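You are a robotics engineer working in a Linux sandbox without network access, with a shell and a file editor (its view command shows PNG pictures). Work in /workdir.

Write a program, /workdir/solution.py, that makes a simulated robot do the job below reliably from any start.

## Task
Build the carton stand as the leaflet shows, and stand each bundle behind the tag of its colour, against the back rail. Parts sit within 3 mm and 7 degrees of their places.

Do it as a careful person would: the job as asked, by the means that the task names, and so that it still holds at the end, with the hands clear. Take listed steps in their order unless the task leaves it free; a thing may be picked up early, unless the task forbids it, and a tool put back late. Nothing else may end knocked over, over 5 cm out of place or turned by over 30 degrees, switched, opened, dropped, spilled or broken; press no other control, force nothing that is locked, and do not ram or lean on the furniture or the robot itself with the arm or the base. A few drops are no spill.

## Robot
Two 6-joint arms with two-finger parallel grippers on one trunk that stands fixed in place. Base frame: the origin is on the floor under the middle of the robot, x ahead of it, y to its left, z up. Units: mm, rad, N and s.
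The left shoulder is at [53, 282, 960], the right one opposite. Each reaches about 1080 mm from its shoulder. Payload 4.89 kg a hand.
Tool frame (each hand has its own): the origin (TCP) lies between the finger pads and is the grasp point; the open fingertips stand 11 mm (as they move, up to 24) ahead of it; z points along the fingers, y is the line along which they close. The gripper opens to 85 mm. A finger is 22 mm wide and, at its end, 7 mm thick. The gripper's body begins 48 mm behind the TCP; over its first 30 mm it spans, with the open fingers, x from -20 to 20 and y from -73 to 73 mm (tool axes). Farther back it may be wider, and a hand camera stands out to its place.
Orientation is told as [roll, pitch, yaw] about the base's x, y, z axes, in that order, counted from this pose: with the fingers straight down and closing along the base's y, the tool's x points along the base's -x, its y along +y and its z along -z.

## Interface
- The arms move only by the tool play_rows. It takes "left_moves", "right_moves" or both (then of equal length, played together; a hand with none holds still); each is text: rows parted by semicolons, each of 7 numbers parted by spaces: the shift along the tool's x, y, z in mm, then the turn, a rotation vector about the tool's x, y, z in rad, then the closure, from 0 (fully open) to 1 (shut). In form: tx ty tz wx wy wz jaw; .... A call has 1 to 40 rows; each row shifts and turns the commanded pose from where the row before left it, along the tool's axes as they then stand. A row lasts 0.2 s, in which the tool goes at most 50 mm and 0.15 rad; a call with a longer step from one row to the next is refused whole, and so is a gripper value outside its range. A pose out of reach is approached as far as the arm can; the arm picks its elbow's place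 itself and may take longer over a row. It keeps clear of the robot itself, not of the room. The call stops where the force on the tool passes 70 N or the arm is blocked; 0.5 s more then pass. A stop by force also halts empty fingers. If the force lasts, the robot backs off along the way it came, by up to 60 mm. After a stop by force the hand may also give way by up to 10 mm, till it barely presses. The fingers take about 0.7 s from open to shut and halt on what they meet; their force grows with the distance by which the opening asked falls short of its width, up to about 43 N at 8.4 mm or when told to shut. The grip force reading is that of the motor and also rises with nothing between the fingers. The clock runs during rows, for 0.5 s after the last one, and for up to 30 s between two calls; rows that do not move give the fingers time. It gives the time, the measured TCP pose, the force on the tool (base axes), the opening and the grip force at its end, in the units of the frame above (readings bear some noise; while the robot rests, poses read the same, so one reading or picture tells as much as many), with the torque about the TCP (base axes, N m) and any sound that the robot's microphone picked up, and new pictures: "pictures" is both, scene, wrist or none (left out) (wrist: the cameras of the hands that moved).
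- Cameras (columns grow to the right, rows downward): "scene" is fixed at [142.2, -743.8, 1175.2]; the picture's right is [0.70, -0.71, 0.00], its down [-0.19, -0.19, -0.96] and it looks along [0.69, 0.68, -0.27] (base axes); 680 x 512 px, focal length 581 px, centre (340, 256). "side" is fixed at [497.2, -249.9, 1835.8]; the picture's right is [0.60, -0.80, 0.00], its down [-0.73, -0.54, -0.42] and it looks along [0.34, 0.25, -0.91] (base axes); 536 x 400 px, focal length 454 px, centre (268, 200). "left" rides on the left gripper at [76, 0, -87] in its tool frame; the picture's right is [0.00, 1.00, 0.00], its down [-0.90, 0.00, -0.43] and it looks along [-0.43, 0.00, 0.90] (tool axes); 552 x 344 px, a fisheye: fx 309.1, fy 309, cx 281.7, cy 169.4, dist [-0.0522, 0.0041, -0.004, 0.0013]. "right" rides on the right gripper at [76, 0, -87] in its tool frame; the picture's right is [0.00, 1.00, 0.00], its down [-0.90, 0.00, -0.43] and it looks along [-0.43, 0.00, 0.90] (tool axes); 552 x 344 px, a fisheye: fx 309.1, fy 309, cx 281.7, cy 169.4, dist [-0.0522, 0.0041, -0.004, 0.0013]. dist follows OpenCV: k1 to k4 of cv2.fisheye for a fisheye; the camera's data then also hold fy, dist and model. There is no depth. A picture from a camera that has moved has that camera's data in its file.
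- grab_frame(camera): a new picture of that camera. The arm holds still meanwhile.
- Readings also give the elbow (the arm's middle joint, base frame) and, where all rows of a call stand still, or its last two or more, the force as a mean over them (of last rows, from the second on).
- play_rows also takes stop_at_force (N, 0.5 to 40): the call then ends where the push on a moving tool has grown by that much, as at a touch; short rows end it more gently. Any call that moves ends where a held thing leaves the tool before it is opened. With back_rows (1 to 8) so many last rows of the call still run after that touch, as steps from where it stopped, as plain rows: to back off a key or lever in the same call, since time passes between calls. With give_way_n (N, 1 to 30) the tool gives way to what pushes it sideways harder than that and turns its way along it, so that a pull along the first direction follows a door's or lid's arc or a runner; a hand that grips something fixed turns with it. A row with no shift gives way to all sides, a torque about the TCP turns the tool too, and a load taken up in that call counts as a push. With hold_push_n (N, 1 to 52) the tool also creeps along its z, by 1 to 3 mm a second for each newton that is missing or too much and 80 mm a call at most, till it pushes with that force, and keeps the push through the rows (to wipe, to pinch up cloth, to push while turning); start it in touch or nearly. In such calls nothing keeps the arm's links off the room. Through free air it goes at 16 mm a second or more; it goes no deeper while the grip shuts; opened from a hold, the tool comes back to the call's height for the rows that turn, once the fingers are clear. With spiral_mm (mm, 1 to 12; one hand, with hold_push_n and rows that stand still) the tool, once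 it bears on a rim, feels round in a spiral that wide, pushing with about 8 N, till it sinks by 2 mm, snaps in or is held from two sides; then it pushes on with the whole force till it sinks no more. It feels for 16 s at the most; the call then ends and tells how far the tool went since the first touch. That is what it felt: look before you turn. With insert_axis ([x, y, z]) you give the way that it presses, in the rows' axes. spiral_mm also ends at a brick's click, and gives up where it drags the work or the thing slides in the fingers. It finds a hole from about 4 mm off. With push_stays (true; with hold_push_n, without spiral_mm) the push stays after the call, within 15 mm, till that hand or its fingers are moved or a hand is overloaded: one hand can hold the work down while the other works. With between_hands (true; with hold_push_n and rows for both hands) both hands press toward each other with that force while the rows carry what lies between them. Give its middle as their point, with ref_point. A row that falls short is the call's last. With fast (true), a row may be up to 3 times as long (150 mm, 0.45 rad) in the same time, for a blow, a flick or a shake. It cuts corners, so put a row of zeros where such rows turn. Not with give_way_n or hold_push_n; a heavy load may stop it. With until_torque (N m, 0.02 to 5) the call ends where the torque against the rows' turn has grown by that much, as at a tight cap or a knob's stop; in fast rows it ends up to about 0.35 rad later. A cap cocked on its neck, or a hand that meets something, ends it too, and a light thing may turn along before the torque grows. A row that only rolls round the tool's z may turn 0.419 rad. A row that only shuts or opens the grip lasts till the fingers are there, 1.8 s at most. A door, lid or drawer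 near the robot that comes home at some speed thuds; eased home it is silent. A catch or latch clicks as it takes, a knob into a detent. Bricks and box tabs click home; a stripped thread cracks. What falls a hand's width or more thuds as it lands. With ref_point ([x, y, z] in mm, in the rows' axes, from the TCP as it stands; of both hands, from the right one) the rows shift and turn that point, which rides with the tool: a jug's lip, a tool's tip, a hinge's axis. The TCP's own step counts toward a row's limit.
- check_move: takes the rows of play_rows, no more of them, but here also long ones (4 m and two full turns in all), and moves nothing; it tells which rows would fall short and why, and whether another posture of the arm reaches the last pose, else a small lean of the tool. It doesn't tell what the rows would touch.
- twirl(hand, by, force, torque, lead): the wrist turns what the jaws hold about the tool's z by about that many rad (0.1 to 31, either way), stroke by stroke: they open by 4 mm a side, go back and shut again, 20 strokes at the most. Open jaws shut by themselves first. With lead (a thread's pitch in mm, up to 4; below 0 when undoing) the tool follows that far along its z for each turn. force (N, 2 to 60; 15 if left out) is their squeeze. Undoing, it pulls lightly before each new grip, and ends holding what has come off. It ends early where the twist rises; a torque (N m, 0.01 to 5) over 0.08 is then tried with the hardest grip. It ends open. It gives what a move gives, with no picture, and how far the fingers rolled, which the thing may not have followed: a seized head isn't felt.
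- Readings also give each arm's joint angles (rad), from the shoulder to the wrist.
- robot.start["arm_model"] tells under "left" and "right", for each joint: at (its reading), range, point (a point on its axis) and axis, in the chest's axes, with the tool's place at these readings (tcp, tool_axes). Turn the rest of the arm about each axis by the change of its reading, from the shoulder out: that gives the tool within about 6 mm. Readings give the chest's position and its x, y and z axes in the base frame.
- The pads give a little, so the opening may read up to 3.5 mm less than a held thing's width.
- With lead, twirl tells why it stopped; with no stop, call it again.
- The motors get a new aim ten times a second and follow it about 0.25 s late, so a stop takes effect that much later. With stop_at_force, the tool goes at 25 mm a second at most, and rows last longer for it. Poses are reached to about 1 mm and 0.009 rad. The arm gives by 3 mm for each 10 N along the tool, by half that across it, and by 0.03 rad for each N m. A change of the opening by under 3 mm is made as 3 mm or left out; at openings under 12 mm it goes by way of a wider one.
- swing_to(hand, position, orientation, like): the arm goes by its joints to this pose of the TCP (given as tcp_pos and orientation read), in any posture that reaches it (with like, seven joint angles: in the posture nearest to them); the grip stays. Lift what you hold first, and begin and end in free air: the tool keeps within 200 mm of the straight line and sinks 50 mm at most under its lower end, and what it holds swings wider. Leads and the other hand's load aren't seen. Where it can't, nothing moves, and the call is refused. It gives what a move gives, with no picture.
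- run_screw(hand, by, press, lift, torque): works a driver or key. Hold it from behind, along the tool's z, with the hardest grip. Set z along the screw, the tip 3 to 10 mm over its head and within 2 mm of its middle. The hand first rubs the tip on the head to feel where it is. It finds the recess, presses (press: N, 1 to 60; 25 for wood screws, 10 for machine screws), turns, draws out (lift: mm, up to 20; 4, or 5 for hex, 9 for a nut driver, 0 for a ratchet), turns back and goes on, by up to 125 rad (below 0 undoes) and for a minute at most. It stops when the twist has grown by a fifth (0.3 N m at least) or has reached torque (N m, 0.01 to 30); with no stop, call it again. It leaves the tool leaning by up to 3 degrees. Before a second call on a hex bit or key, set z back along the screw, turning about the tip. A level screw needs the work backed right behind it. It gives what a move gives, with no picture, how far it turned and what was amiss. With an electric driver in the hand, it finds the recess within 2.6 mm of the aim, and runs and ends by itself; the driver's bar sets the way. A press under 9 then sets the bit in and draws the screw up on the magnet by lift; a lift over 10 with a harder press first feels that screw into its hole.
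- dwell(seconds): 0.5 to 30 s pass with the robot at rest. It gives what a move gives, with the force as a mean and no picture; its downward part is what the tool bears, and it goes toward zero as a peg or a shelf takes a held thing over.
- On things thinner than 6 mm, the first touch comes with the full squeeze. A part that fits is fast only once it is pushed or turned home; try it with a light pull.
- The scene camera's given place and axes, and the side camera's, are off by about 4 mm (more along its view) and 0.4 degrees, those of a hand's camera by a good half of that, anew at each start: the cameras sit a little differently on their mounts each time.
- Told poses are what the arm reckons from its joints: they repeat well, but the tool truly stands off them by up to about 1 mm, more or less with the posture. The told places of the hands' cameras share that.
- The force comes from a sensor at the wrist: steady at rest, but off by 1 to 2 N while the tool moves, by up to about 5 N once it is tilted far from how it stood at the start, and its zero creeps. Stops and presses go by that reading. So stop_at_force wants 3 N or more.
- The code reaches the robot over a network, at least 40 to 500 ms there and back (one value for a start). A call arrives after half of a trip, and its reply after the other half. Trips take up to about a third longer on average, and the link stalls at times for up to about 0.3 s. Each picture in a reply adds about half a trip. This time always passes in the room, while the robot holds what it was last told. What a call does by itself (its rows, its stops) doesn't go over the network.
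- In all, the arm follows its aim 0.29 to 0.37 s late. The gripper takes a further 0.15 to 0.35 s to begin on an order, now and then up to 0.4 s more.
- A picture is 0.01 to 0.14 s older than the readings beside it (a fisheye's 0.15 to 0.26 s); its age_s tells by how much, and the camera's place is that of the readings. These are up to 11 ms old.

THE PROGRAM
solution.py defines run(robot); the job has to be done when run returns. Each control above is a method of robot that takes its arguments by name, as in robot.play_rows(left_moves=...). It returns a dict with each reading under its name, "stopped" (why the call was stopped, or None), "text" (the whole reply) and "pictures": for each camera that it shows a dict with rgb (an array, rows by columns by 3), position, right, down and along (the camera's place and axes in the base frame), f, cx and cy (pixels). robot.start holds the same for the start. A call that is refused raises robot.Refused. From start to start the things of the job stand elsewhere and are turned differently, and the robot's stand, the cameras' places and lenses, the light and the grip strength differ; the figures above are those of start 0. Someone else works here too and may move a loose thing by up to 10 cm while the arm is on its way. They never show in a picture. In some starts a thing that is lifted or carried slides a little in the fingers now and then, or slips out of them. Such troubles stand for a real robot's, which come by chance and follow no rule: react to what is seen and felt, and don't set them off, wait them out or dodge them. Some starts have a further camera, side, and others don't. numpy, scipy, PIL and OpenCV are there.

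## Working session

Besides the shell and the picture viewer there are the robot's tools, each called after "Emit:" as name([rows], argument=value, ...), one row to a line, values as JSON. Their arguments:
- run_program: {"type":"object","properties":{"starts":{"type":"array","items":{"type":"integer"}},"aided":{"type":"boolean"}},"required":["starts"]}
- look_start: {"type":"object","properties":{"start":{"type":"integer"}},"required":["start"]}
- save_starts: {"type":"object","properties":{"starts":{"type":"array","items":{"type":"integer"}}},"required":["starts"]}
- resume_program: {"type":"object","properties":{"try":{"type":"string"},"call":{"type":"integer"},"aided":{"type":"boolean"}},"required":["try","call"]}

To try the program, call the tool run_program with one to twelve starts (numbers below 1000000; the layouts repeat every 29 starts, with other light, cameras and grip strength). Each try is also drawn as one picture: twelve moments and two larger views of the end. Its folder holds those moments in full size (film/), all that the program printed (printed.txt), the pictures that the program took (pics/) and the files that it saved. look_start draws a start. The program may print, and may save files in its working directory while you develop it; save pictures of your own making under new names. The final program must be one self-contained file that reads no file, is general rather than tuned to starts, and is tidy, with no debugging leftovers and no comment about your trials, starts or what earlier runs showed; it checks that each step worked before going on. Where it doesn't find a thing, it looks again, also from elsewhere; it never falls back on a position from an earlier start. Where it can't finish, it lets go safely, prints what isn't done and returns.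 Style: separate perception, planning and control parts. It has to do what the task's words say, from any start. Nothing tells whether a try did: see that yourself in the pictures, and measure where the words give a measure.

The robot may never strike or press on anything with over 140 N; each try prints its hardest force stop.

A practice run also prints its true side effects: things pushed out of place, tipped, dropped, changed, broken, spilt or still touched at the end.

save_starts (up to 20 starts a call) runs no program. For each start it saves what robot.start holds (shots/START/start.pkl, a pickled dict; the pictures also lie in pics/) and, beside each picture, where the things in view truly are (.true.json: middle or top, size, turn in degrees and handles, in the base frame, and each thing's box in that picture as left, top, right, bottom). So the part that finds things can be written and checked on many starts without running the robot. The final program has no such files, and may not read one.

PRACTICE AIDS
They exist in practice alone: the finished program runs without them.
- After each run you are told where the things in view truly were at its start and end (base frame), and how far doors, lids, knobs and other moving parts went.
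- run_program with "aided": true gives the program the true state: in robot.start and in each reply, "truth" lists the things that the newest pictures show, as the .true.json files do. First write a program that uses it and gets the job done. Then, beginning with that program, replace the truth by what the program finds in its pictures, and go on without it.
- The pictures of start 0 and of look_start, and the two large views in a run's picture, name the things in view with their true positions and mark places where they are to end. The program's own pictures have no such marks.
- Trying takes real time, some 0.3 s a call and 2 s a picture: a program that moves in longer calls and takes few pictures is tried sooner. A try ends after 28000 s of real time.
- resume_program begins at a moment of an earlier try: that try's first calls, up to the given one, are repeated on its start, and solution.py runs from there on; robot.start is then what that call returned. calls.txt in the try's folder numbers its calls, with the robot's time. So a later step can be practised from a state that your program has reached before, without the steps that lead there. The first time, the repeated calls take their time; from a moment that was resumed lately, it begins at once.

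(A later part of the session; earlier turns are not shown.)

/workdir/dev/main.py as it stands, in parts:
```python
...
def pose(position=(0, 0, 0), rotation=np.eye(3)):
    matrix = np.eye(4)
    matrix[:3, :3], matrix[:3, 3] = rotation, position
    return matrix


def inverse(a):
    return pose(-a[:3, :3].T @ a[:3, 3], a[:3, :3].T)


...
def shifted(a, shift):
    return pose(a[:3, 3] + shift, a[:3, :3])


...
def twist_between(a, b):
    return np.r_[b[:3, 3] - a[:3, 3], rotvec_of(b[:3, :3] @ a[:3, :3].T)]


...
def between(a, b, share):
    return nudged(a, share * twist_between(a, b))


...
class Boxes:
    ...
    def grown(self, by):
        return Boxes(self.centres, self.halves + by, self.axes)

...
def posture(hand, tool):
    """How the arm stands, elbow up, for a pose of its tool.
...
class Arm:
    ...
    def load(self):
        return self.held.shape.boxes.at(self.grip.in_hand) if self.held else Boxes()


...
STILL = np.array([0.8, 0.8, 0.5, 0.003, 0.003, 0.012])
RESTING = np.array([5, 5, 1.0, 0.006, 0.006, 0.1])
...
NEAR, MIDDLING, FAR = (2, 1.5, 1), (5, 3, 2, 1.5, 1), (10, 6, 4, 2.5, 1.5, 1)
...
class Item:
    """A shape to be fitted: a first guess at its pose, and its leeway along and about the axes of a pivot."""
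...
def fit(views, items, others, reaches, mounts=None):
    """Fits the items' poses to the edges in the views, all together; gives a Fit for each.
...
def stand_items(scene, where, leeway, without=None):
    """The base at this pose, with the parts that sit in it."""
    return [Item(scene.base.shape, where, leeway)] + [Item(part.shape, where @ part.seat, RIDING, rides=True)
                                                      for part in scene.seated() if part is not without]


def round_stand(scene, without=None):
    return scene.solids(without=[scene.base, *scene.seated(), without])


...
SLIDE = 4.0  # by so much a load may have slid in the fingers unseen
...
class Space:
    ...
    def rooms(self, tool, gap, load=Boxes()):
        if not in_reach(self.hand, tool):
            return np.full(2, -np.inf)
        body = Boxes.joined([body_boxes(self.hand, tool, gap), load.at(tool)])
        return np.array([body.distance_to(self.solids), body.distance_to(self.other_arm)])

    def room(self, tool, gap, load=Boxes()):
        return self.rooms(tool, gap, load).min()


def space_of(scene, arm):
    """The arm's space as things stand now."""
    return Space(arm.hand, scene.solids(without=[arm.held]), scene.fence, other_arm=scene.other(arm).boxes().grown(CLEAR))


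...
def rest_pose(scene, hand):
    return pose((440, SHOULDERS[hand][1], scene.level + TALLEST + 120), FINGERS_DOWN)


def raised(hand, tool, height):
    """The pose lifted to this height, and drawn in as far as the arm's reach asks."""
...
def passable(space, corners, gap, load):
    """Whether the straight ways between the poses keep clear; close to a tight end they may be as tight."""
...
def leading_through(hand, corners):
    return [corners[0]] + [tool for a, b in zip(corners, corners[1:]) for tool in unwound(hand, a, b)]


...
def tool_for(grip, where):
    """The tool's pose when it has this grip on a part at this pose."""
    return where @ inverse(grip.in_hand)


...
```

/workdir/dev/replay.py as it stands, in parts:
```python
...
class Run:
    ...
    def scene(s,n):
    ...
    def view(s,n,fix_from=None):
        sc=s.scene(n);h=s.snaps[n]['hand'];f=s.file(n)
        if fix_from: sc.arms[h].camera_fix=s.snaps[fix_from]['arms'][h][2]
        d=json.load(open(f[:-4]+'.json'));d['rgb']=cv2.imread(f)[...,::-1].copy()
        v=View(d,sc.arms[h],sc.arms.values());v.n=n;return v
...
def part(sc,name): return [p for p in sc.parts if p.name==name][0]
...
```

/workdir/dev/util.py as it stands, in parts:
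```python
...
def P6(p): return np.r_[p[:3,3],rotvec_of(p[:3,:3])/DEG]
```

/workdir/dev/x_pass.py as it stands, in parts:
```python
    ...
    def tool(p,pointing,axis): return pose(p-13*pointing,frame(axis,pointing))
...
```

Emit:
run_program(starts=[8,10,13])

```text
start 8: the program ran to its end; ended at 662 s after 297 calls; force stops 0; side effects: none; picture: runs/016_start8/film.png
truly, at the start (base frame, mm): stand base middle [894.0, -127.0, 778.0], turned -90.0 degrees; wire hoop middle [913.0, 233.0, 805.0], turned -90.0 degrees; wire hoop middle [913.0, 188.0, 805.0], turned -90.0 degrees; wire hoop middle [913.0, 143.0, 805.0], turned -90.0 degrees; wire hoop middle [913.0, 98.0, 805.0], turned -90.0 degrees; wire hoop middle [914.0, 53.0, 805.0], turned -90.0 degrees; back rail middle [729.0, -127.0, 772.0], turned -90.0 degrees; green size tag middle [783.0, 110.0, 787.0], turned -90.0 degrees; green-banded bundle middle [885.0, -368.0, 808.0], turned -90.0 degrees; blue size tag middle [783.0, 238.0, 787.0], turned -90.0 degrees; blue-banded bundle middle [886.0, -500.0, 813.0], turned -90.0 degrees; orange size tag middle [784.0, 46.0, 787.0], turned -90.0 degrees; orange-banded bundle middle [885.0, -302.0, 819.0], turned -90.0 degrees; red size tag middle [783.0, 174.0, 787.0], turned -90.0 degrees; red-banded bundle middle [885.0, -434.0, 826.0], turned -90.0 degrees; tag holder middle [783.0, 142.0, 767.0], turned -90.0 degrees
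truly, at the end (base frame, mm): stand base middle [894.0, -127.0, 778.0], turned -90.0 degrees; wire hoop middle [918.0, -21.0, 803.0], turned -90.0 degrees; wire hoop middle [919.0, -75.0, 803.0], turned -90.0 degrees; wire hoop middle [920.0, -127.0, 803.0], turned -90.0 degrees; wire hoop middle [920.0, -179.0, 803.0], turned -90.0 degrees; wire hoop middle [919.0, -231.0, 803.0], turned -90.0 degrees; back rail middle [1007.0, -127.0, 794.0], turned -90.0 degrees; green size tag middle [788.0, -49.0, 785.0], turned -90.0 degrees; green-banded bundle middle [935.0, -49.0, 830.0], turned -90.0 degrees; blue size tag middle [788.0, -102.0, 785.0], turned -90.0 degrees; blue-banded bundle middle [924.0, -100.0, 835.0], turned -90.0 degrees; orange size tag middle [788.0, -153.0, 785.0], turned -90.0 degrees; orange-banded bundle middle [915.0, -153.0, 841.0], turned -90.0 degrees; red size tag middle [789.0, -205.0, 785.0], turned -90.0 degrees; red-banded bundle middle [902.0, -205.0, 848.0], turned -90.0 degrees
truly, parts that move: flat sock carton first long base flap turns from 90 (shut) to 0 (open) degrees: 0 at the start, 0 to 0 on the way, 0 at the end
[271] REPLAN blue bundle
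The stand is built, and each bundle stands behind its tag against the back rail.
[297] END cpu 36 clock 662

start 10: the program ran to its end; ended at 833 s after 388 calls; force stops 0; side effects: none; picture: runs/016_start10/film.png
truly, at the start (base frame, mm): stand base middle [835.0, -20.0, 778.0], turned -90.0 degrees; wire hoop middle [855.0, 340.0, 805.0], turned -90.0 degrees; wire hoop middle [855.0, 295.0, 805.0], turned -90.0 degrees; wire hoop middle [855.0, 250.0, 805.0], turned -90.0 degrees; wire hoop middle [855.0, 205.0, 805.0], turned -90.0 degrees; wire hoop middle [855.0, 160.0, 805.0], turned -90.0 degrees; back rail middle [670.0, -20.0, 772.0], turned -90.0 degrees; green size tag middle [725.0, 217.0, 787.0], turned -90.0 degrees; green-banded bundle middle [825.0, -261.0, 808.0], turned -90.0 degrees; blue size tag middle [725.0, 345.0, 787.0], turned -90.0 degrees; blue-banded bundle middle [825.0, -393.0, 813.0], turned -90.0 degrees; orange size tag middle [725.0, 153.0, 787.0], turned -90.0 degrees; orange-banded bundle middle [825.0, -195.0, 819.0], turned -90.0 degrees; red size tag middle [725.0, 281.0, 787.0], turned -90.0 degrees; red-banded bundle middle [825.0, -327.0, 826.0], turned -90.0 degrees; tag holder middle [725.0, 249.0, 767.0], turned -90.0 degrees
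truly, at the end (base frame, mm): stand base middle [835.0, -20.0, 778.0], turned -90.0 degrees; wire hoop middle [861.0, 84.0, 803.0], turned -90.0 degrees; wire hoop middle [861.0, 32.0, 803.0], turned -90.0 degrees; wire hoop middle [861.0, -20.0, 803.0], turned -90.0 degrees; wire hoop middle [859.0, -72.0, 803.0], turned -90.0 degrees; wire hoop middle [860.0, -126.0, 803.0], turned -90.0 degrees; back rail middle [948.0, -21.0, 794.0], turned -90.0 degrees; green size tag middle [729.0, 58.0, 785.0], turned -90.0 degrees; green-banded bundle middle [876.0, 57.0, 830.0], turned -90.0 degrees; blue size tag middle [729.0, 5.0, 785.0], turned -90.0 degrees; blue-banded bundle middle [866.0, 4.0, 835.0], turned -90.0 degrees; orange size tag middle [729.0, -47.0, 785.0], turned -90.0 degrees; orange-banded bundle middle [856.0, -47.0, 841.0], turned -90.0 degrees; red size tag middle [729.0, -98.0, 785.0], turned -90.0 degrees; red-banded bundle middle [846.0, -98.0, 848.0], turned -90.0 degrees; tag holder middle [725.0, 249.0, 767.0], turned -90.0 degrees
truly, parts that move: flat sock carton first long base flap turns from 90 (shut) to 0 (open) degrees: 0 at the start, 0 to 0 on the way, 0 at the end
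[140]    LOST in play left 22 from [670.5  90.4 808.5] at [673.5  89.3 893.7] gap 0.0 stopped in row 6 (left hand): the held thing left the tool; the comman
Looking again: the back rail slipped out of the left hand.
[161] FOUND back rail [673. -13. 771.] up [ 0. -0.  1.]
[304]    LOST in play right 40 from [ 822.6 -394.8  886. ] at [ 818.7 -201.1 1044.8] gap 28.8 stopped in row 39 (right hand): the held thing left the tool; the comm
Looking again: the blue bundle slipped out of the right hand.
[324] FOUND blue bundle [ 823. -235.  812.] up [0. 0. 1.]
[333]    LOST in play right 40 from [ 820.5 -235.6  886.3] at [ 795.9 -241.5  930. ] gap 29.2 stopped in row 4 (right hand): the held thing left the tool; the comma
Looking again: the blue bundle slipped out of the right hand.
[354] FOUND blue bundle [ 822. -236.  812.] up [-0. -0.  1.]
The stand is built, and each bundle stands behind its tag against the back rail.
[388] END cpu 61 clock 833

start 13: the program ran to its end; ended at 904 s after 394 calls; force stops 0; side effects: none; picture: runs/016_start13/film.png
truly, at the start (base frame, mm): stand base middle [870.0, 17.0, 778.0], turned 1.0 degrees; wire hoop middle [855.0, 390.0, 805.0], turned -90.0 degrees; wire hoop middle [855.0, 345.0, 805.0], turned -90.0 degrees; wire hoop middle [855.0, 300.0, 805.0], turned -90.0 degrees; wire hoop middle [855.0, 255.0, 805.0], turned -90.0 degrees; wire hoop middle [855.0, 210.0, 805.0], turned -90.0 degrees; back rail middle [670.0, 30.0, 772.0], turned -90.0 degrees; green size tag middle [725.0, 267.0, 787.0], turned -90.0 degrees; green-banded bundle middle [825.0, -211.0, 808.0], turned -90.0 degrees; blue size tag middle [725.0, 395.0, 787.0], turned -90.0 degrees; blue-banded bundle middle [825.0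, -343.0, 813.0], turned -90.0 degrees; orange size tag middle [725.0, 203.0, 787.0], turned -90.0 degrees; orange-banded bundle middle [825.0, -145.0, 819.0], turned -90.0 degrees; red size tag middle [725.0, 331.0, 787.0], turned -90.0 degrees; red-banded bundle middle [825.0, -277.0, 826.0], turned -90.0 degrees; tag holder middle [725.0, 299.0, 767.0], turned -90.0 degrees
truly, at the end (base frame, mm): stand base middle [870.0, 17.0, 778.0], turned 1.0 degrees; wire hoop middle [765.0, 40.0, 803.0], turned -179.0 degrees; wire hoop middle [817.0, 40.0, 803.0], turned -179.0 degrees; wire hoop middle [973.0, 44.0, 803.0], turned -179.0 degrees; wire hoop middle [870.0, 42.0, 803.0], turned -179.0 degrees; wire hoop middle [921.0, 43.0, 803.0], turned -179.0 degrees; back rail middle [868.0, 130.0, 794.0], turned 1.0 degrees; green size tag middle [794.0, -91.0, 785.0], turned -179.0 degrees; green-banded bundle middle [792.0, 56.0, 830.0], turned 1.0 degrees; blue size tag middle [847.0, -90.0, 785.0], turned -179.0 degrees; blue-banded bundle middle [844.0, 47.0, 835.0], turned 1.0 degrees; orange size tag middle [899.0, -88.0, 785.0], turned 1.0 degrees; orange-banded bundle middle [896.0, 38.0, 841.0], turned -179.0 degrees; red size tag middle [951.0, -88.0, 785.0], turned 1.0 degrees; red-banded bundle middle [948.0, 29.0, 848.0], turned -179.0 degrees; tag holder middle [724.0, 298.0, 767.0], turned -90.0 degrees
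truly, parts that move: flat sock carton first long base flap turns from 90 (shut) to 0 (open) degrees: 0 at the start, 0 to 0 on the way, 0 at the end
[195]    LOST in play left 30 from [720.8 395.  844.8] at [724.6 381.  929.6] gap 28.9 stopped in row 7 (left hand): the held thing left the tool; the comman
Looking again: the blue tag slipped out of the left hand.
[216] FOUND blue tag [729. 359. 793.] up [-0.01 -1.   -0.  ]
[239] PASS blue tag      right cost 11.4 site [ 0.  0. 41.] w34 tilt 60 roll  145 str 743 room 9.0 open 52 at [770. -14. 933.] cpu 2.0
[266]    LOST in play left 22 from [ 808.  -145.2  899.6] at [ 807.9 -145.3  984.6] gap 29.6 stopped in row 6 (left hand): the held thing left the tool; the comman
Looking again: the orange bundle slipped out of the left hand.
[306] FOUND orange bundle [ 815. -147.  820.] up [0. 0. 1.]
The stand is built, and each bundle stands behind its tag against the back rail.
[394] END cpu 85 clock 904
```

```bash
cd /workdir && cp -r src old/src_016; grep -v "fit base" runs/016_start8/log.txt | grep -n "" | sed -n '/PUT  red bundle/,/SEAT red bundle/p' | cut -c1-250; grep "SEAT.*bundle" runs/01[456]*/log.txt | cut -c1-110 | awk '{print}' | sed 's/log.txt:\[[^]]*\]//' | head -60
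```

```text
261:[230   510s] PUT  red bundle    right cost  5.9 site [  0.   0. 123.] w34 tilt 10 roll    6 str 741 room 2.0 open 39 lean 0 cpu 0.0
262:[231   515s]    play right 21  at [ 904.7 -205.4  995.7] err [ 1.36  0.1   0.13  0.23  0.09 -0.36] F [ 0.   0.4 -0.2] gap 33.8 18.5  
263:[232   517s]    play left 7  at [ 822.8  -59.9 1059.3] err [-0.31  0.41 -0.04  0.27 -0.08 -0.22] F [ 0.4  0.2 -0.3] gap 23.9 0.0  
264:[234   517s]    fit bundle red [233, 234] sup 1.00 n 196 moved [ 0.34 -0.59  0.39 -0.12 -0.14 -0.02] to [ 906.95 -205.47  861.13]
265:[235   522s]    play right 20 {'stop_at_force': 5} at [ 900.8 -205.2  917.7] err [ 1.55 -0.39  0.41  0.16 -0.1  -0.37] F [ 0.1  0.3 -0.5] gap 33.8 19.3  
266:[236   524s]    play right 6 {'stop_at_force': 4} at [ 904.4 -204.6  917.7] err [ 0.65  0.21  0.41  0.16  0.25 -0.37] F [-1.6  0.1 -0.3] gap 33.8 18.8  
267:[237   526s]    play right 5 {'stop_at_force': 5} at [ 904.3 -205.1  915.9] err [ 0.55 -0.29  2.11  0.16  0.02 -0.25] F [-1.1  0.7  0.4] gap 33.8 18.7 stopped in row 5 (right hand): the force on the tool changed by as much as was asked; the comma
268:[238   528s]    play right 3  at [ 904.3 -205.1  915.9] err [0. 0. 0. 0. 0. 0.] F [0.  0.3 1. ] gap 39.1 0.0  
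269:[239   530s]    play right 8  at [ 896.2 -205.   965.4] err [0.58 0.1  0.26 0.   0.   0.  ] F [0.2 0.4 0.5] gap 39.1 0.1  
270:[241   530s]    fit bundle red [240, 241] sup 1.00 n 148 moved [ 0.11 -0.15  0.16  0.05  0.06 -0.22] to [ 905.75 -205.48  780.78]
271:[241   530s] SEAT red bundle [ 0.11 -0.02  0.03  0.11  0.15 -0.23] base [ 895.14 -127.46  780.62   -0.     -0.     -0.  ] 
runs/014_start3/ SEAT orange bundle [ 0.36 -0.65  0.1  -0.02  0.13 -0.15] base [800.74 -31
runs/014_start3/ SEAT red bundle [ 0.39  0.2   0.14 -0.06  0.15 -0.24] base [800.82 -31.77
runs/014_start3/ SEAT green bundle [ 0.44  0.15  0.29  0.05  0.14 -0.12] base [800.42 -31.
runs/014_start3/ SEAT blue bundle [ 0.1   0.02  0.36 -0.22  0.28 -0.28] base [800.68 -31.3
runs/014_start4/ SEAT orange bundle [ 0.49  0.1   0.18 -0.11 -0.04 -0.11] base [893.24 -81
runs/014_start4/ SEAT red bundle [ 0.37  0.24  0.32 -0.11  0.05 -0.07] base [893.18 -81.28
runs/014_start4/ SEAT green bundle [-0.36  0.28  0.43 -0.17 -0.05 -0.12] base [893.18 -81.
runs/014_start4/ SEAT blue bundle [-0.81 -0.2   0.07  0.02 -0.11 -0.13] base [893.37 -81.2
runs/014_start6/ SEAT orange bundle [ 0.13 -0.    0.37  0.03 -0.01  0.03] base [784.86 -71
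runs/014_start6/ SEAT red bundle [ 0.3  -0.04  0.31 -0.01  0.11  0.08] base [784.74 -71.14
runs/014_start6/ SEAT green bundle [ 0.56 -0.17  0.37 -0.12  0.12  0.06] base [784.93 -71.
runs/014_start6/ SEAT blue bundle [-0.01 -0.42  0.26  0.19  0.14  0.02] base [785.02 -71.2
runs/014_start7/ SEAT orange bundle [ 0.39  0.06 -0.1  -0.    0.05 -0.07] base [804.21  25
runs/014_start7/ SEAT red bundle [ 0.12 -0.16  0.19 -0.16  0.12 -0.07] base [804.17  25.42
runs/014_start7/ SEAT green bundle [ 0.5   0.05  0.03  0.08 -0.   -0.25] base [804.32  25.
runs/014_start7/ SEAT blue bundle [-0.28 -0.13 -0.03  0.05 -0.    0.2 ] base [804.4   25.4
runs/015_start11/ SEAT orange bundle [ 0.61 -0.02  0.21 -0.16  0.06  0.02] base [ 883.87 -
runs/015_start11/ SEAT red bundle [ 0.03 -0.35  0.21 -0.23  0.07  0.06] base [ 884.11 -119
runs/015_start11/ SEAT green bundle [-0.21 -0.2  -0.07 -0.19  0.03 -0.09] base [ 883.99 -1
runs/015_start11/ SEAT blue bundle [ 0.38  0.25 -0.07 -0.03  0.18 -0.05] base [ 884.05 -11
runs/015_start12/ SEAT orange bundle [ 0.41 -0.25  0.14  0.03  0.01 -0.05] base [ 853.2  -
runs/015_start12/ SEAT red bundle [ 0.2  -0.16  0.21 -0.02  0.14 -0.09] base [ 853.37 -138
runs/015_start12/ SEAT green bundle [ 0.38 -0.42  0.14  0.02 -0.03 -0.09] base [ 853.36 -1
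runs/015_start12/ SEAT blue bundle [-0.22 -0.52  0.08  0.14 -0.09 -0.07] base [ 853.55 -13
runs/015_start14/ SEAT orange bundle [ 0.32  0.26  0.02 -0.    0.02 -0.02] base [840.11 -2
runs/015_start14/ SEAT red bundle [-0.05 -0.12  0.11 -0.14  0.18  0.09] base [840.07 -26.3
runs/015_start14/ SEAT green bundle [ 0.17  0.85 -0.34 -0.09 -0.08 -0.1 ] base [840.05 -26
runs/015_start14/ SEAT blue bundle [ 0.43  0.03 -0.11 -0.16  0.2  -0.17] base [840.1  -26.
runs/015_start15/ SEAT orange bundle [ 0.35 -0.03  0.07 -0.16  0.05 -0.35] base [846.99 -2
runs/015_start15/ SEAT red bundle [ 0.19 -0.34  0.04 -0.23  0.08  0.39] base [847.03 -26.2
runs/015_start15/ SEAT green bundle [-0.01  0.04 -0.11  0.06  0.09  0.04] base [846.94 -26
runs/015_start15/ SEAT blue bundle [ 0.32 -0.29  0.06 -0.04  0.1  -0.1 ] base [846.81 -26.
runs/015_start8/ SEAT orange bundle [ 0.13  0.2   0.19  0.04  0.06 -0.14] base [ 895.   -1
runs/015_start9/ SEAT orange bundle [ 0.12  0.32  0.39 -0.29  0.08 -0.17] base [810.94 -70
runs/015_start9/ SEAT red bundle [-0.01  0.43  0.31 -0.21 -0.01 -0.11] base [810.77 -70.02
runs/015_start9/ SEAT green bundle [ 0.04 -0.11  0.47 -0.02 -0.    0.23] base [810.72 -69.
runs/015_start9/ SEAT blue bundle [-0.25  0.51  0.36 -0.1   0.14  0.17] base [810.85 -69.6
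runs/016_start10/ SEAT orange bundle [ 0.51 -0.19  0.41 -0.01  0.06 -0.01] base [835.06 -2
runs/016_start10/ SEAT red bundle [-0.16  0.24  0.26 -0.12  0.1   0.04] base [835.07 -21.2
runs/016_start10/ SEAT green bundle [ 0.19 -0.15  0.22  0.01  0.01  0.08] base [835.02 -20
runs/016_start10/ SEAT blue bundle [-0.08 -0.65  0.21  0.45  0.1   0.02] base [835.15 -21.
runs/016_start13/ SEAT orange bundle [ 0.38 -0.14  0.28  0.12  0.09 -0.17] base [869.46  1
runs/016_start13/ SEAT red bundle [-0.21 -0.1   0.39 -0.22  0.03  0.13] base [869.66  16.2
runs/016_start13/ SEAT green bundle [ 0.1  -0.26  0.31  0.05  0.02  0.08] base [869.61  16
runs/016_start13/ SEAT blue bundle [ 0.12 -0.21  0.29 -0.01  0.08  0.02] base [869.62  16.
runs/016_start8/ SEAT orange bundle [0.33 0.18 0.26 0.06 0.03 0.02] base [ 894.95 -127.5  
runs/016_start8/ SEAT red bundle [ 0.11 -0.02  0.03  0.11  0.15 -0.23] base [ 895.14 -127.
runs/016_start8/ SEAT green bundle [ 0.49 -0.17  0.16  0.12  0.03 -0.04] base [ 894.3  -12
runs/016_start8/ SEAT blue bundle [-0.31  0.15  0.31 -0.26  0.17  0.25] base [ 894.08 -127
```

```bash
cd /workdir && grep -v "fit base" runs/016_start8/log.txt | sed -n '/SEAT red bundle/,$p' | grep -v "fit hoop\|fit tag\|PART" | cut -c1-200
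```

```text
[241   530s] SEAT red bundle [ 0.11 -0.02  0.03  0.11  0.15 -0.23] base [ 895.14 -127.46  780.62   -0.     -0.     -0.  ] 
[241   530s] PICK green bundle  right cost  3.6 site [ 0.  0. 87.] w34 tilt 20 roll   -6 str 640 room 9.0 open 52 at [ 881. -368.  857.] cpu 0.2
[242   534s]    play right 13  at [ 864.  -369.1  904. ] err [ 0.5  -0.64 -0.01  0.22  0.12 -0.12] F [0.  0.7 1.6] gap 39.1 0.0  
[243   536s]    play right 3  at [ 864.  -369.1  904. ] err [ 0.3  -0.39 -0.01  0.13  0.07 -0.07] F [-0.1  0.8  1.4] gap 52.4 0.0  
[244   536s]    fit bundle green [244] sup 1.00 n 56 moved [-0.06 -0.12  0.13 -0.    0.01  0.04] to [ 884.69 -368.59  758.75]
[245   539s]    play right 12 {'stop_at_force': 6} at [ 879.9 -368.5  856.6] err [-0.64  0.09 -0.43  0.22  0.18 -0.16] F [-0.7  0.9  1.5] gap 52.4 0.0  
[246   542s]    play right 3  at [ 879.9 -368.6  857. ] err [-0.64 -0.01 -0.03  0.11  0.   -0.2 ] F [-0.5  0.5  1.9] gap 33.4 18.8  
[247   544s]    play right 6 {'stop_at_force': 15} at [ 880.6 -368.9  877.4] err [ 0.06 -0.31  0.37  0.16  0.12 -0.07] F [-0.3  0.9  0.5] gap 33.4 18.6  
[247   544s] PUT  green bundle  right cost  2.0 site [ 0.  0. 87.] w34 tilt 20 roll   15 str 775 room 6.8 open 52 lean 0 cpu 0.0
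[248   549s]    play left 24  at [ 440.8  421.2 1039.1] err [ 0.8   1.2   0.48  0.11  0.11 -0.11] F [ 0.1  0.1 -0.4] gap 23.9 0.0  
[249   556s]    play right 28  at [931.8 -49.  969.6] err [ 0.31  0.46  0.57  0.16  0.12 -0.11] F [-0.3  0.6  0.5] gap 33.4 18.2  
[250   560s]    play left 18  at [920.8  91.9 986.6] err [-0.1   0.18  0.94  0.14 -0.15  0.05] F [ 0.2 -0.8  0.3] gap 23.9 0.1  
[252   560s]    fit bundle green [251, 252] sup 1.00 n 201 moved [ 0.69  0.02  0.64  0.28 -0.02  0.06] to [936.33 -49.01 871.43]
[253   566s]    play right 22 {'stop_at_force': 5} at [925.5 -49.5 880.3] err [-0.72 -0.82  0.1   0.1  -0.09 -0.11] F [0.1 1.  0.7] gap 33.4 18.2  
[254   568s]    play right 6 {'stop_at_force': 4} at [930.  -49.5 880.5] err [-0.72 -0.82  0.3   0.1  -0.09 -0.11] F [-0.5  1.1  0.5] gap 33.4 18.1  
[255   570s]    play right 5 {'stop_at_force': 5} at [929.8 -49.4 878.7] err [-0.92 -0.72  2.    0.1  -0.21 -0.11] F [-1.6  1.2  5.5] gap 33.4 17.8  
[256   572s]    play right 3  at [930.  -49.2 877.2] err [-0.72 -0.52  0.5  -0.17  0.19 -0.1 ] F [-0.3  0.7  1.2] gap 52.1 0.1  
[257   574s]    play right 8  at [912.3 -49.3 924.2] err [-1.32 -0.62  0.52 -0.17  0.19 -0.1 ] F [-0.1  1.   1.2] gap 52.1 0.1  
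[259   574s]    fit bundle green [258, 259] sup 1.00 n 155 moved [ 0.27 -0.34  0.13  0.14 -0.13 -0.22] to [935.42 -49.78 780.75]
[259   574s] SEAT green bundle [ 0.49 -0.17  0.16  0.12  0.03 -0.04] base [ 894.3  -127.54  780.62    0.     -0.     -0.1 ] 
[259   574s] PICK blue bundle   right cost  9.1 site [ 0.  0. 97.] w34 tilt 10 roll  -16 str 687 room 9.0 open 52 at [ 883. -501.  868.] cpu 0.6
[260   581s]    play right 23  at [ 874.1 -501.3  918.1] err [-0.21 -0.71  1.29 -0.17 -0.03  0.24] F [0.3 0.5 1. ] gap 52.1 0.1  
[261   582s]    play right 3  at [ 874.1 -501.3  918.2] err [-0.12 -0.42  0.87 -0.1  -0.02  0.14] F [0.  0.3 0.9] gap 52.1 0.1  
[262   582s]    fit bundle blue [262] sup 1.00 n 56 moved [ 0.15  0.06  0.09  0.01  0.05 -0.02] to [ 885.24 -500.53  758.71]
[263   585s]    play right 12 {'stop_at_force': 6} at [ 882.8 -500.3  869. ] err [-0.34  0.23  1.43 -0.17 -0.03  0.25] F [-0.2  0.4  0.6] gap 52.1 0.1  
[264   587s]    play right 3  at [ 882.8 -500.3  869.1] err [-0.34  0.23  1.53 -0.17 -0.03  0.25] F [-0.3  0.4  1.2] gap 33.4 18.9  
[265   589s]    play right 6 {'stop_at_force': 15} at [ 882.7 -500.6  888.2] err [-0.44 -0.07  0.63 -0.17  0.09  0.25] F [ 0.   0.5 -0.3] gap 33.4 19.0  
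[265   589s] PUT  blue bundle   right cost  7.7 site [ 0.  0. 97.] w34 tilt 10 roll   12 str 786 room 1.6 open 39 lean 0 cpu 0.0
[266   594s]    play left 18  at [ 440.6  420.5 1037.6] err [ 0.6   0.5  -1.02 -0.   -0.11 -0.11] F [ 0.2 -0.1  0. ] gap 23.9 0.0  
[267   604s]    play right 40  at [ 716.1 -485.5 1132.2] err [ 0.14 -0.28  1.    0.02  0.28 -0.03] F [-0.2 -0.5  0.5] gap 33.4 18.7  
[268   613s]    play right 38  at [ 922.3 -101.9  969.7] err [-0.43 -0.31  0.13  0.11 -0.2  -0.05] F [-0.3  0.6 -0.6] gap 33.4 18.3  
[269   618s]    play left 19  at [910.4  39.  977.9] err [ 0.61  0.22  0.17 -0.05 -0.13  0.13] F [ 1.  -0.7  0.5] gap 23.9 0.0  
[271   618s]    fit bundle blue [270, 271] sup 0.46 n 199 moved [ 4.1  -0.49 -0.49  0.13 -1.96  0.15] to [ 928.33 -102.81  860.25]
[271   618s]    fit bundle blue [270, 271] sup 1.00 n 215 moved [ 4.44 -0.44 -7.81 -0.12 -2.06 -0.19] to [ 928.67 -102.77  852.93]
[271   618s] REPLAN blue bundle
[271   618s] PUT  blue bundle   right cost  8.3 site [ 0.  0. 97.] w34 tilt  8 roll   12 str 794 room 1.5 open 39 lean 0 cpu 0.0
[272   620s]    play right 2  at [ 921.5 -101.4  978.3] err [ 0.08  0.03  0.65  0.07  0.04 -0.23] F [ 0.3  0.4 -0.7] gap 33.4 19.1  
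[273   621s]    play left 2  at [910.3  39.4 979.3] err [ 0.43  0.21  1.05 -0.05 -0.13  0.13] F [ 1.  -0.8  0.5] gap 23.9 0.0  
[275   621s]    fit bundle blue [274, 275] sup 1.00 n 215 moved [-0.11 -0.2  -0.16  0.07 -0.32 -0.01] to [ 924.65 -101.5   860.82]
[275   621s]    fit bundle blue [274, 275] sup 1.00 n 214 moved [-0.22 -0.18 -0.09  0.08 -0.3  -0.  ] to [ 924.53 -101.48  860.88]
[276   627s]    play right 20 {'stop_at_force': 5} at [ 916.7 -101.5  900.1] err [-0.49 -0.2   0.41  0.12  0.   -0.18] F [ 0.1  0.2 -0.4] gap 33.4 18.3  
[277   629s]    play right 6 {'stop_at_force': 4} at [ 921.8 -101.   900.2] err [ 0.11  0.31  0.51  0.12  0.   -0.18] F [ 0.2  0.5 -0.4] gap 33.4 18.7  
[278   631s]    play right 5 {'stop_at_force': 5} at [ 921.8 -100.9  898.1] err [ 0.11  0.41  1.91  0.12  0.12 -0.18] F [1.1 0.5 2.7] gap 33.4 18.7  
[279   632s]    play right 3  at [ 921.9 -100.7  897. ] err [0.21 0.61 0.81 0.12 0.12 0.28] F [0.1 0.2 0.5] gap 39.1 0.1  
[280   635s]    play right 8  at [ 914.6 -101.3  946.3] err [0.07 0.16 0.63 0.12 0.12 0.28] F [0.5 0.6 0. ] gap 39.1 0.0  
[282   635s]    fit bundle blue [281, 282] sup 1.00 n 147 moved [-0.27  0.1   0.36 -0.24 -0.02  0.28] to [ 924.33 -101.51  780.98]
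[282   635s] SEAT blue bundle [-0.31  0.15  0.31 -0.26  0.17  0.25] base [ 894.08 -127.6   780.62    0.     -0.     -0.13] 
[283   637s]    play right 5  at [ 914.8 -101.2  969.1] err [ 0.2   0.1   0.48  0.   -0.    0.  ] F [0.4 0.5 0.3] gap 39.1 0.1  
[284   639s]    play right 7  at [ 794.1 -167.5  973.3] err [ 0.24  0.1   0.99 -0.11 -0.13 -0.14] F [0.4 0.5 0.7] gap 39.1 0.1  
[286   642s]    play right 10  at [ 824.3 -407.3  972.8] err [ 0.44  0.3   0.49 -0.11 -0.01 -0.03] F [0.1 1.  0.5] gap 39.1 0.1  
[288   644s]    play right 6  at [ 744.1 -408.2  972.9] err [ 0.24 -0.6   0.59 -0.11 -0.13 -0.03] F [0.4 0.8 1. ] gap 39.1 0.1  
[290   649s]    play left 17  at [793.9 -86.9 972.4] err [ 0.04  0.7   0.09  0.    0.1  -0.11] F [ 0.2  1.3 -0.4] gap 23.9 0.1  
[292   652s]    play left 10  at [823.6 153.3 972.9] err [-0.26  0.9   0.59 -0.11  0.1  -0.03] F [ 0.1  0.7 -0.6] gap 23.9 0.0  
[294   654s]    play left 5  at [743.7 152.4 972.2] err [-0.16 -0.   -0.11 -0.11  0.1  -0.03] F [ 0.1  0.6 -0.5] gap 23.9 0.0  
[295   654s]    fit rail grey [291, 295, 287, 293] sup 1.00 n 39 moved [ 0.39  0.13  0.16 -0.03  0.    0.27] to [1006.33 -127.85  780.86]
[295   654s]    fit bundle green [291, 285, 295, 293] sup 0.94 n 261 moved [-0.18  0.09 -0.04 -0.01 -0.05 -0.13] to [935.11 -49.64 780.73]
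[295   654s]    fit bundle blue [285, 291, 295, 293] sup 1.00 n 227 moved [-0.29  0.2  -0.16  0.03 -0.14 -0.21] to [ 924.19 -101.2   780.78]
[295   654s]    fit bundle orange [293, 295, 285, 291] sup 0.96 n 257 moved [ 0.1  -0.04 -0.26  0.02 -0.04 -0.06] to [ 915.19 -153.4   780.62]
[295   654s]    fit bundle red [289, 291, 285, 287] sup 0.98 n 434 moved [-1.4  -0.56  0.   -0.12 -0.2  -0.35] to [ 903.44 -206.12  780.65]
[296   659s]    play left 14  at [ 439.4  419.4 1038.2] err [-0.6  -0.6  -0.42 -0.   -0.23 -0.11] F [0.2 0.1 0.1] gap 23.9 0.0  
[297   662s]    play right 11  at [ 440.7 -420.8 1040.8] err [ 0.7  -0.8   2.18  0.23 -0.   -0.  ] F [ 0.6 -0.1  0. ] gap 39.1 0.2  
[297   662s] END cpu 36 clock 662
```

```bash
cd /workdir/dev && cat > t1.py <<'E'
from replay import *
r=Run('016_start8')
for ns in ((240,241),(251,252),(258,259),(270,271),(274,275),(281,282),(285,287,289,291,293,295)):
    sc=r.scene(ns[-1]);vs=[r.view(n) for n in ns];p=part(sc,'red bundle');out=[]
    for nm in ('red bundle','orange bundle'):
        p=part(sc,nm);g=sc.base.pose@p.places[0]
        f=fit(vs,stand_items(sc,sc.base.pose,STILL,p)+[Item(p.shape,g,RESTING)],round_stand(sc,p),MIDDLING)
        out.append('%s sup %.2f n %d'%(twist_between(p.places[0],inverse(f[0].pose)@f[-1].pose)*[1,1,1,57,57,57],f[-1].support,f[-1].count))
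    print(ns,*out)
E
OMP_NUM_THREADS=1 python t1.py
```

```text
(240, 241) [ 0.16 -0.18  0.05  0.04  0.13 -0.24] sup 1.00 n 148 [ 0.35 -0.12  0.09  0.05  0.05 -0.05] sup 0.99 n 170
(251, 252) [ 0.28 -0.02 -0.07  0.06 -0.05 -0.37] sup 1.00 n 64 [ 0.47  0.22  0.04  0.05 -0.09 -0.04] sup 0.99 n 157
(258, 259) [-2.96 -0.07 -0.17  0.14  0.01 -0.97] sup 1.00 n 57 [ 0.84  0.31  0.29 -0.02  0.04  0.1 ] sup 0.98 n 193
(270, 271) [-2.55 -0.68 -0.32 -0.05 -0.03 -0.65] sup 1.00 n 102 [ 1.05  0.08  0.1  -0.09  0.21  0.21] sup 1.00 n 40
(274, 275) [-2.5  -0.67 -0.1  -0.05 -0.05 -0.68] sup 1.00 n 106 [ 1.07 -0.04  0.09 -0.08  0.18  0.19] sup 0.96 n 48
(281, 282) [-2.61 -0.6  -0.19 -0.01 -0.02 -0.69] sup 1.00 n 91 [ 0.58  0.36  0.49 -0.1   0.27  0.07] sup 0.98 n 112
(285, 287, 289, 291, 293, 295) [-2.25 -0.77  0.04 -0.04  0.02 -0.55] sup 0.98 n 479 [ 0.9   0.04 -0.18  0.1   0.1  -0.01] sup 0.96 n 302
```

View /workdir/runs/016_start8/film.png

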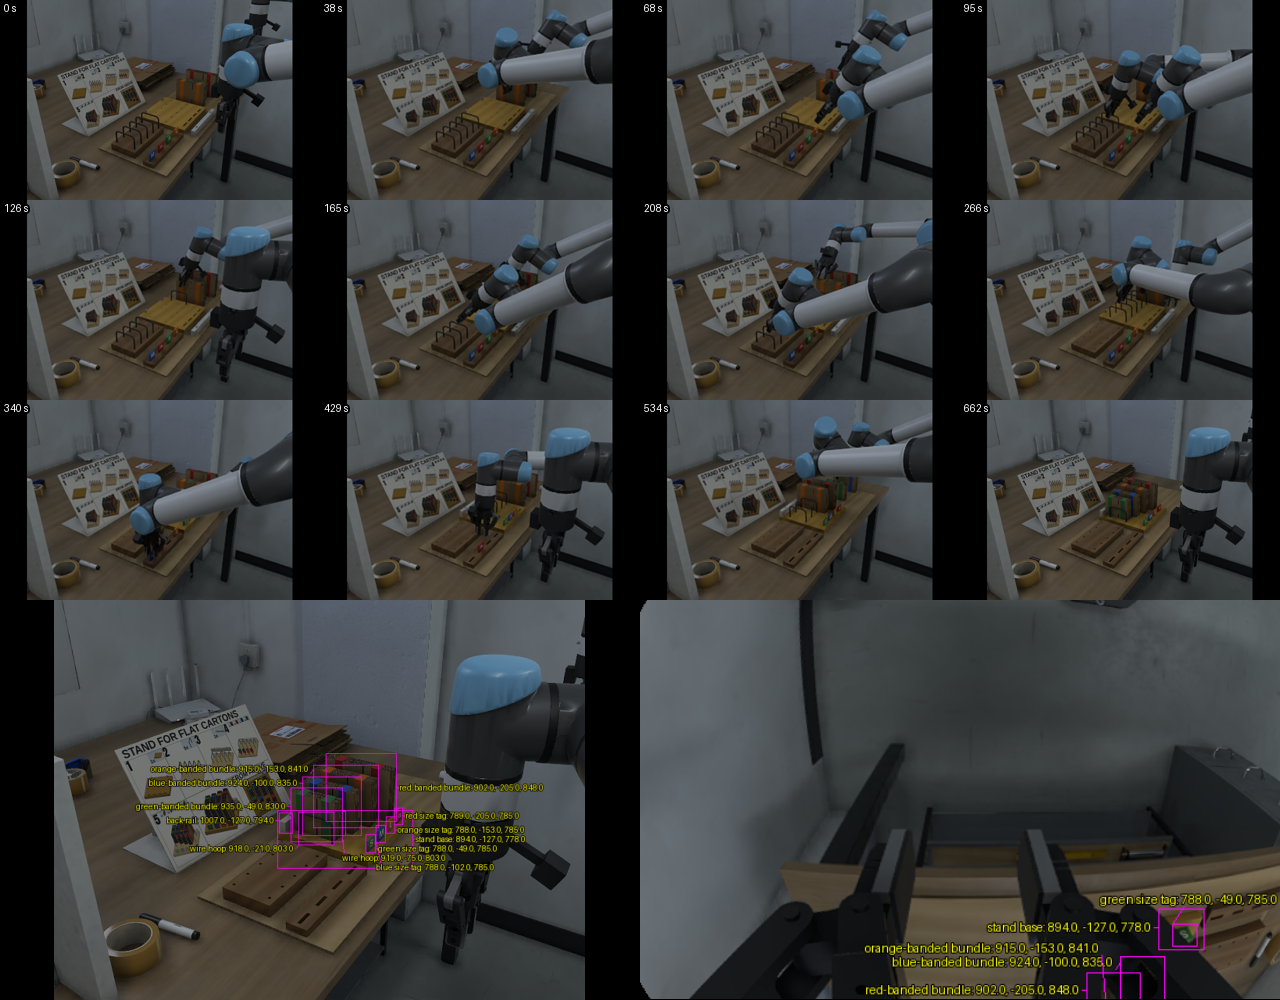

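```bash
cd /workdir/dev && cat > t1.py <<'E'
from replay import *
r=Run('016_start8');sc=r.scene(270);a=sc.arms['right'];goal=a.tool.copy()
g=a.grip;p=a.held
a.grip=g=g._replace(in_hand=r.scene(262).arms['right'].tool*0+g.in_hand)
start=shifted(tool_for(g,part(r.scene(262),'blue bundle').pose),20*Z);a.tool=start;sc.arms['left'].tool=rest_pose(sc,'left')
sp=space_of(sc,a);load=a.load().grown(SLIDE)
print(P6(start),P6(goal),sp.rooms(start,34,load),sp.rooms(goal,34,load))
for h in start[2,3]+np.array([110,140,180,230]):
    cs=leading_through('right',[start,raised('right',start,h),raised('right',goal,h),goal])
    print(h,[c[:3,3].round() for c in cs],passable(sp,cs,34,load))
    for x,y in zip(cs,cs[1:]): print('   ',[round(sp.room(between(x,y,s),34,load),1) for s in np.linspace(0,1,14)],[round(posture('right',between(x,y,s)).stretch) for s in (0,.5,1)])
E
OMP_NUM_THREADS=1 python t1.py | sed 's/np.float64//g'
```

```text
[ 882.99 -500.59  887.57   -0.03  170.      0.  ] [ 922.5  -102.    969.7     0.19  170.2    -0.27] [-144.   25.] [10.81 25.  ]
997.5740583973525 [array([ 883., -501.,  888.]), array([ 883., -501.,  998.]), array([ 918., -104.,  998.]), array([ 922., -102.,  970.])] False
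    [(-144.0), (-135.5), (-127.1), (-118.6), (-110.2), (-101.7), (-93.2), (-84.8), (-76.3), (-67.8), (-59.4), (-50.9), (-42.5), (-34.0)] [691, 705, 723]
    [(-34.0), (-34.0), (-34.1), (-34.1), (-34.1), (-26.4), (4.1), (25.0), (12.4), (-18.2), (-28.1), (-18.5), (-18.5), (11.3)] [723, 744, 810]
    [(11.3), (11.5), (11.6), (11.7), (11.9), (12.0), (12.1), (12.3), (12.4), (12.5), (12.7), (12.8), (12.9), (10.8)] [810, 808, 806]
1027.5740583973525 [array([ 883., -501.,  888.]), array([ 883., -501., 1028.]), array([ 908., -107., 1028.]), array([ 922., -102.,  970.])] False
    [(-144.0), (-133.2), (-122.5), (-111.7), (-100.9), (-90.2), (-79.4), (-68.6), (-57.8), (-47.1), (-36.3), (-25.5), (-14.8), (-4.0)] [691, 710, 734]
    [(-4.0), (-4.0), (-4.1), (-4.1), (-4.1), (-4.1), (2.5), (25.0), (14.6), (-2.1), (-2.1), (-0.5), (11.5), (11.6)] [734, 751, 810]
    [(11.6), (8.3), (8.7), (9.1), (9.5), (9.9), (10.3), (10.7), (11.1), (11.5), (11.9), (12.3), (12.7), (10.8)] [810, 808, 806]
1067.5740583973525 [array([ 883., -501.,  888.]), array([ 883., -501., 1068.]), array([ 890., -114., 1068.]), array([ 922., -102.,  970.])] False
    [(-144.0), (-130.2), (-116.3), (-102.5), (-88.6), (-74.8), (-60.9), (-47.1), (-33.2), (-19.4), (-5.5), (8.3), (22.2), (25.0)] [691, 716, 751]
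    [(25.0), (25.0), (25.0), (25.0), (25.0), (25.0), (25.0), (25.0), (25.0), (25.0), (25.0), (25.0), (25.0), (25.0)] [751, 758, 807]
    [(25.0), (25.0), (25.0), (25.0), (21.4), (13.9), (6.6), (7.5), (8.4), (9.3), (10.3), (11.2), (12.1), (10.8)] [807, 805, 806]
1117.5740583973525 [array([ 883., -501.,  888.]), array([ 883., -501., 1118.]), array([ 871., -121., 1118.]), array([ 922., -102.,  970.])] False
    [(-144.0), (-126.3), (-108.6), (-90.9), (-73.2), (-55.5), (-37.8), (-20.2), (-2.5), (15.2), (25.0), (25.0), (25.0), (25.0)] [691, 725, 774]
    [(25.0), (25.0), (25.0), (25.0), (25.0), (25.0), (25.0), (25.0), (25.0), (25.0), (25.0), (25.0), (25.0), (25.0)] [774, 772, 811]
    [(25.0), (25.0), (25.0), (25.0), (25.0), (25.0), (25.0), (21.9), (10.6), (7.2), (8.7), (10.1), (11.6), (10.8)] [811, 805, 806]
```

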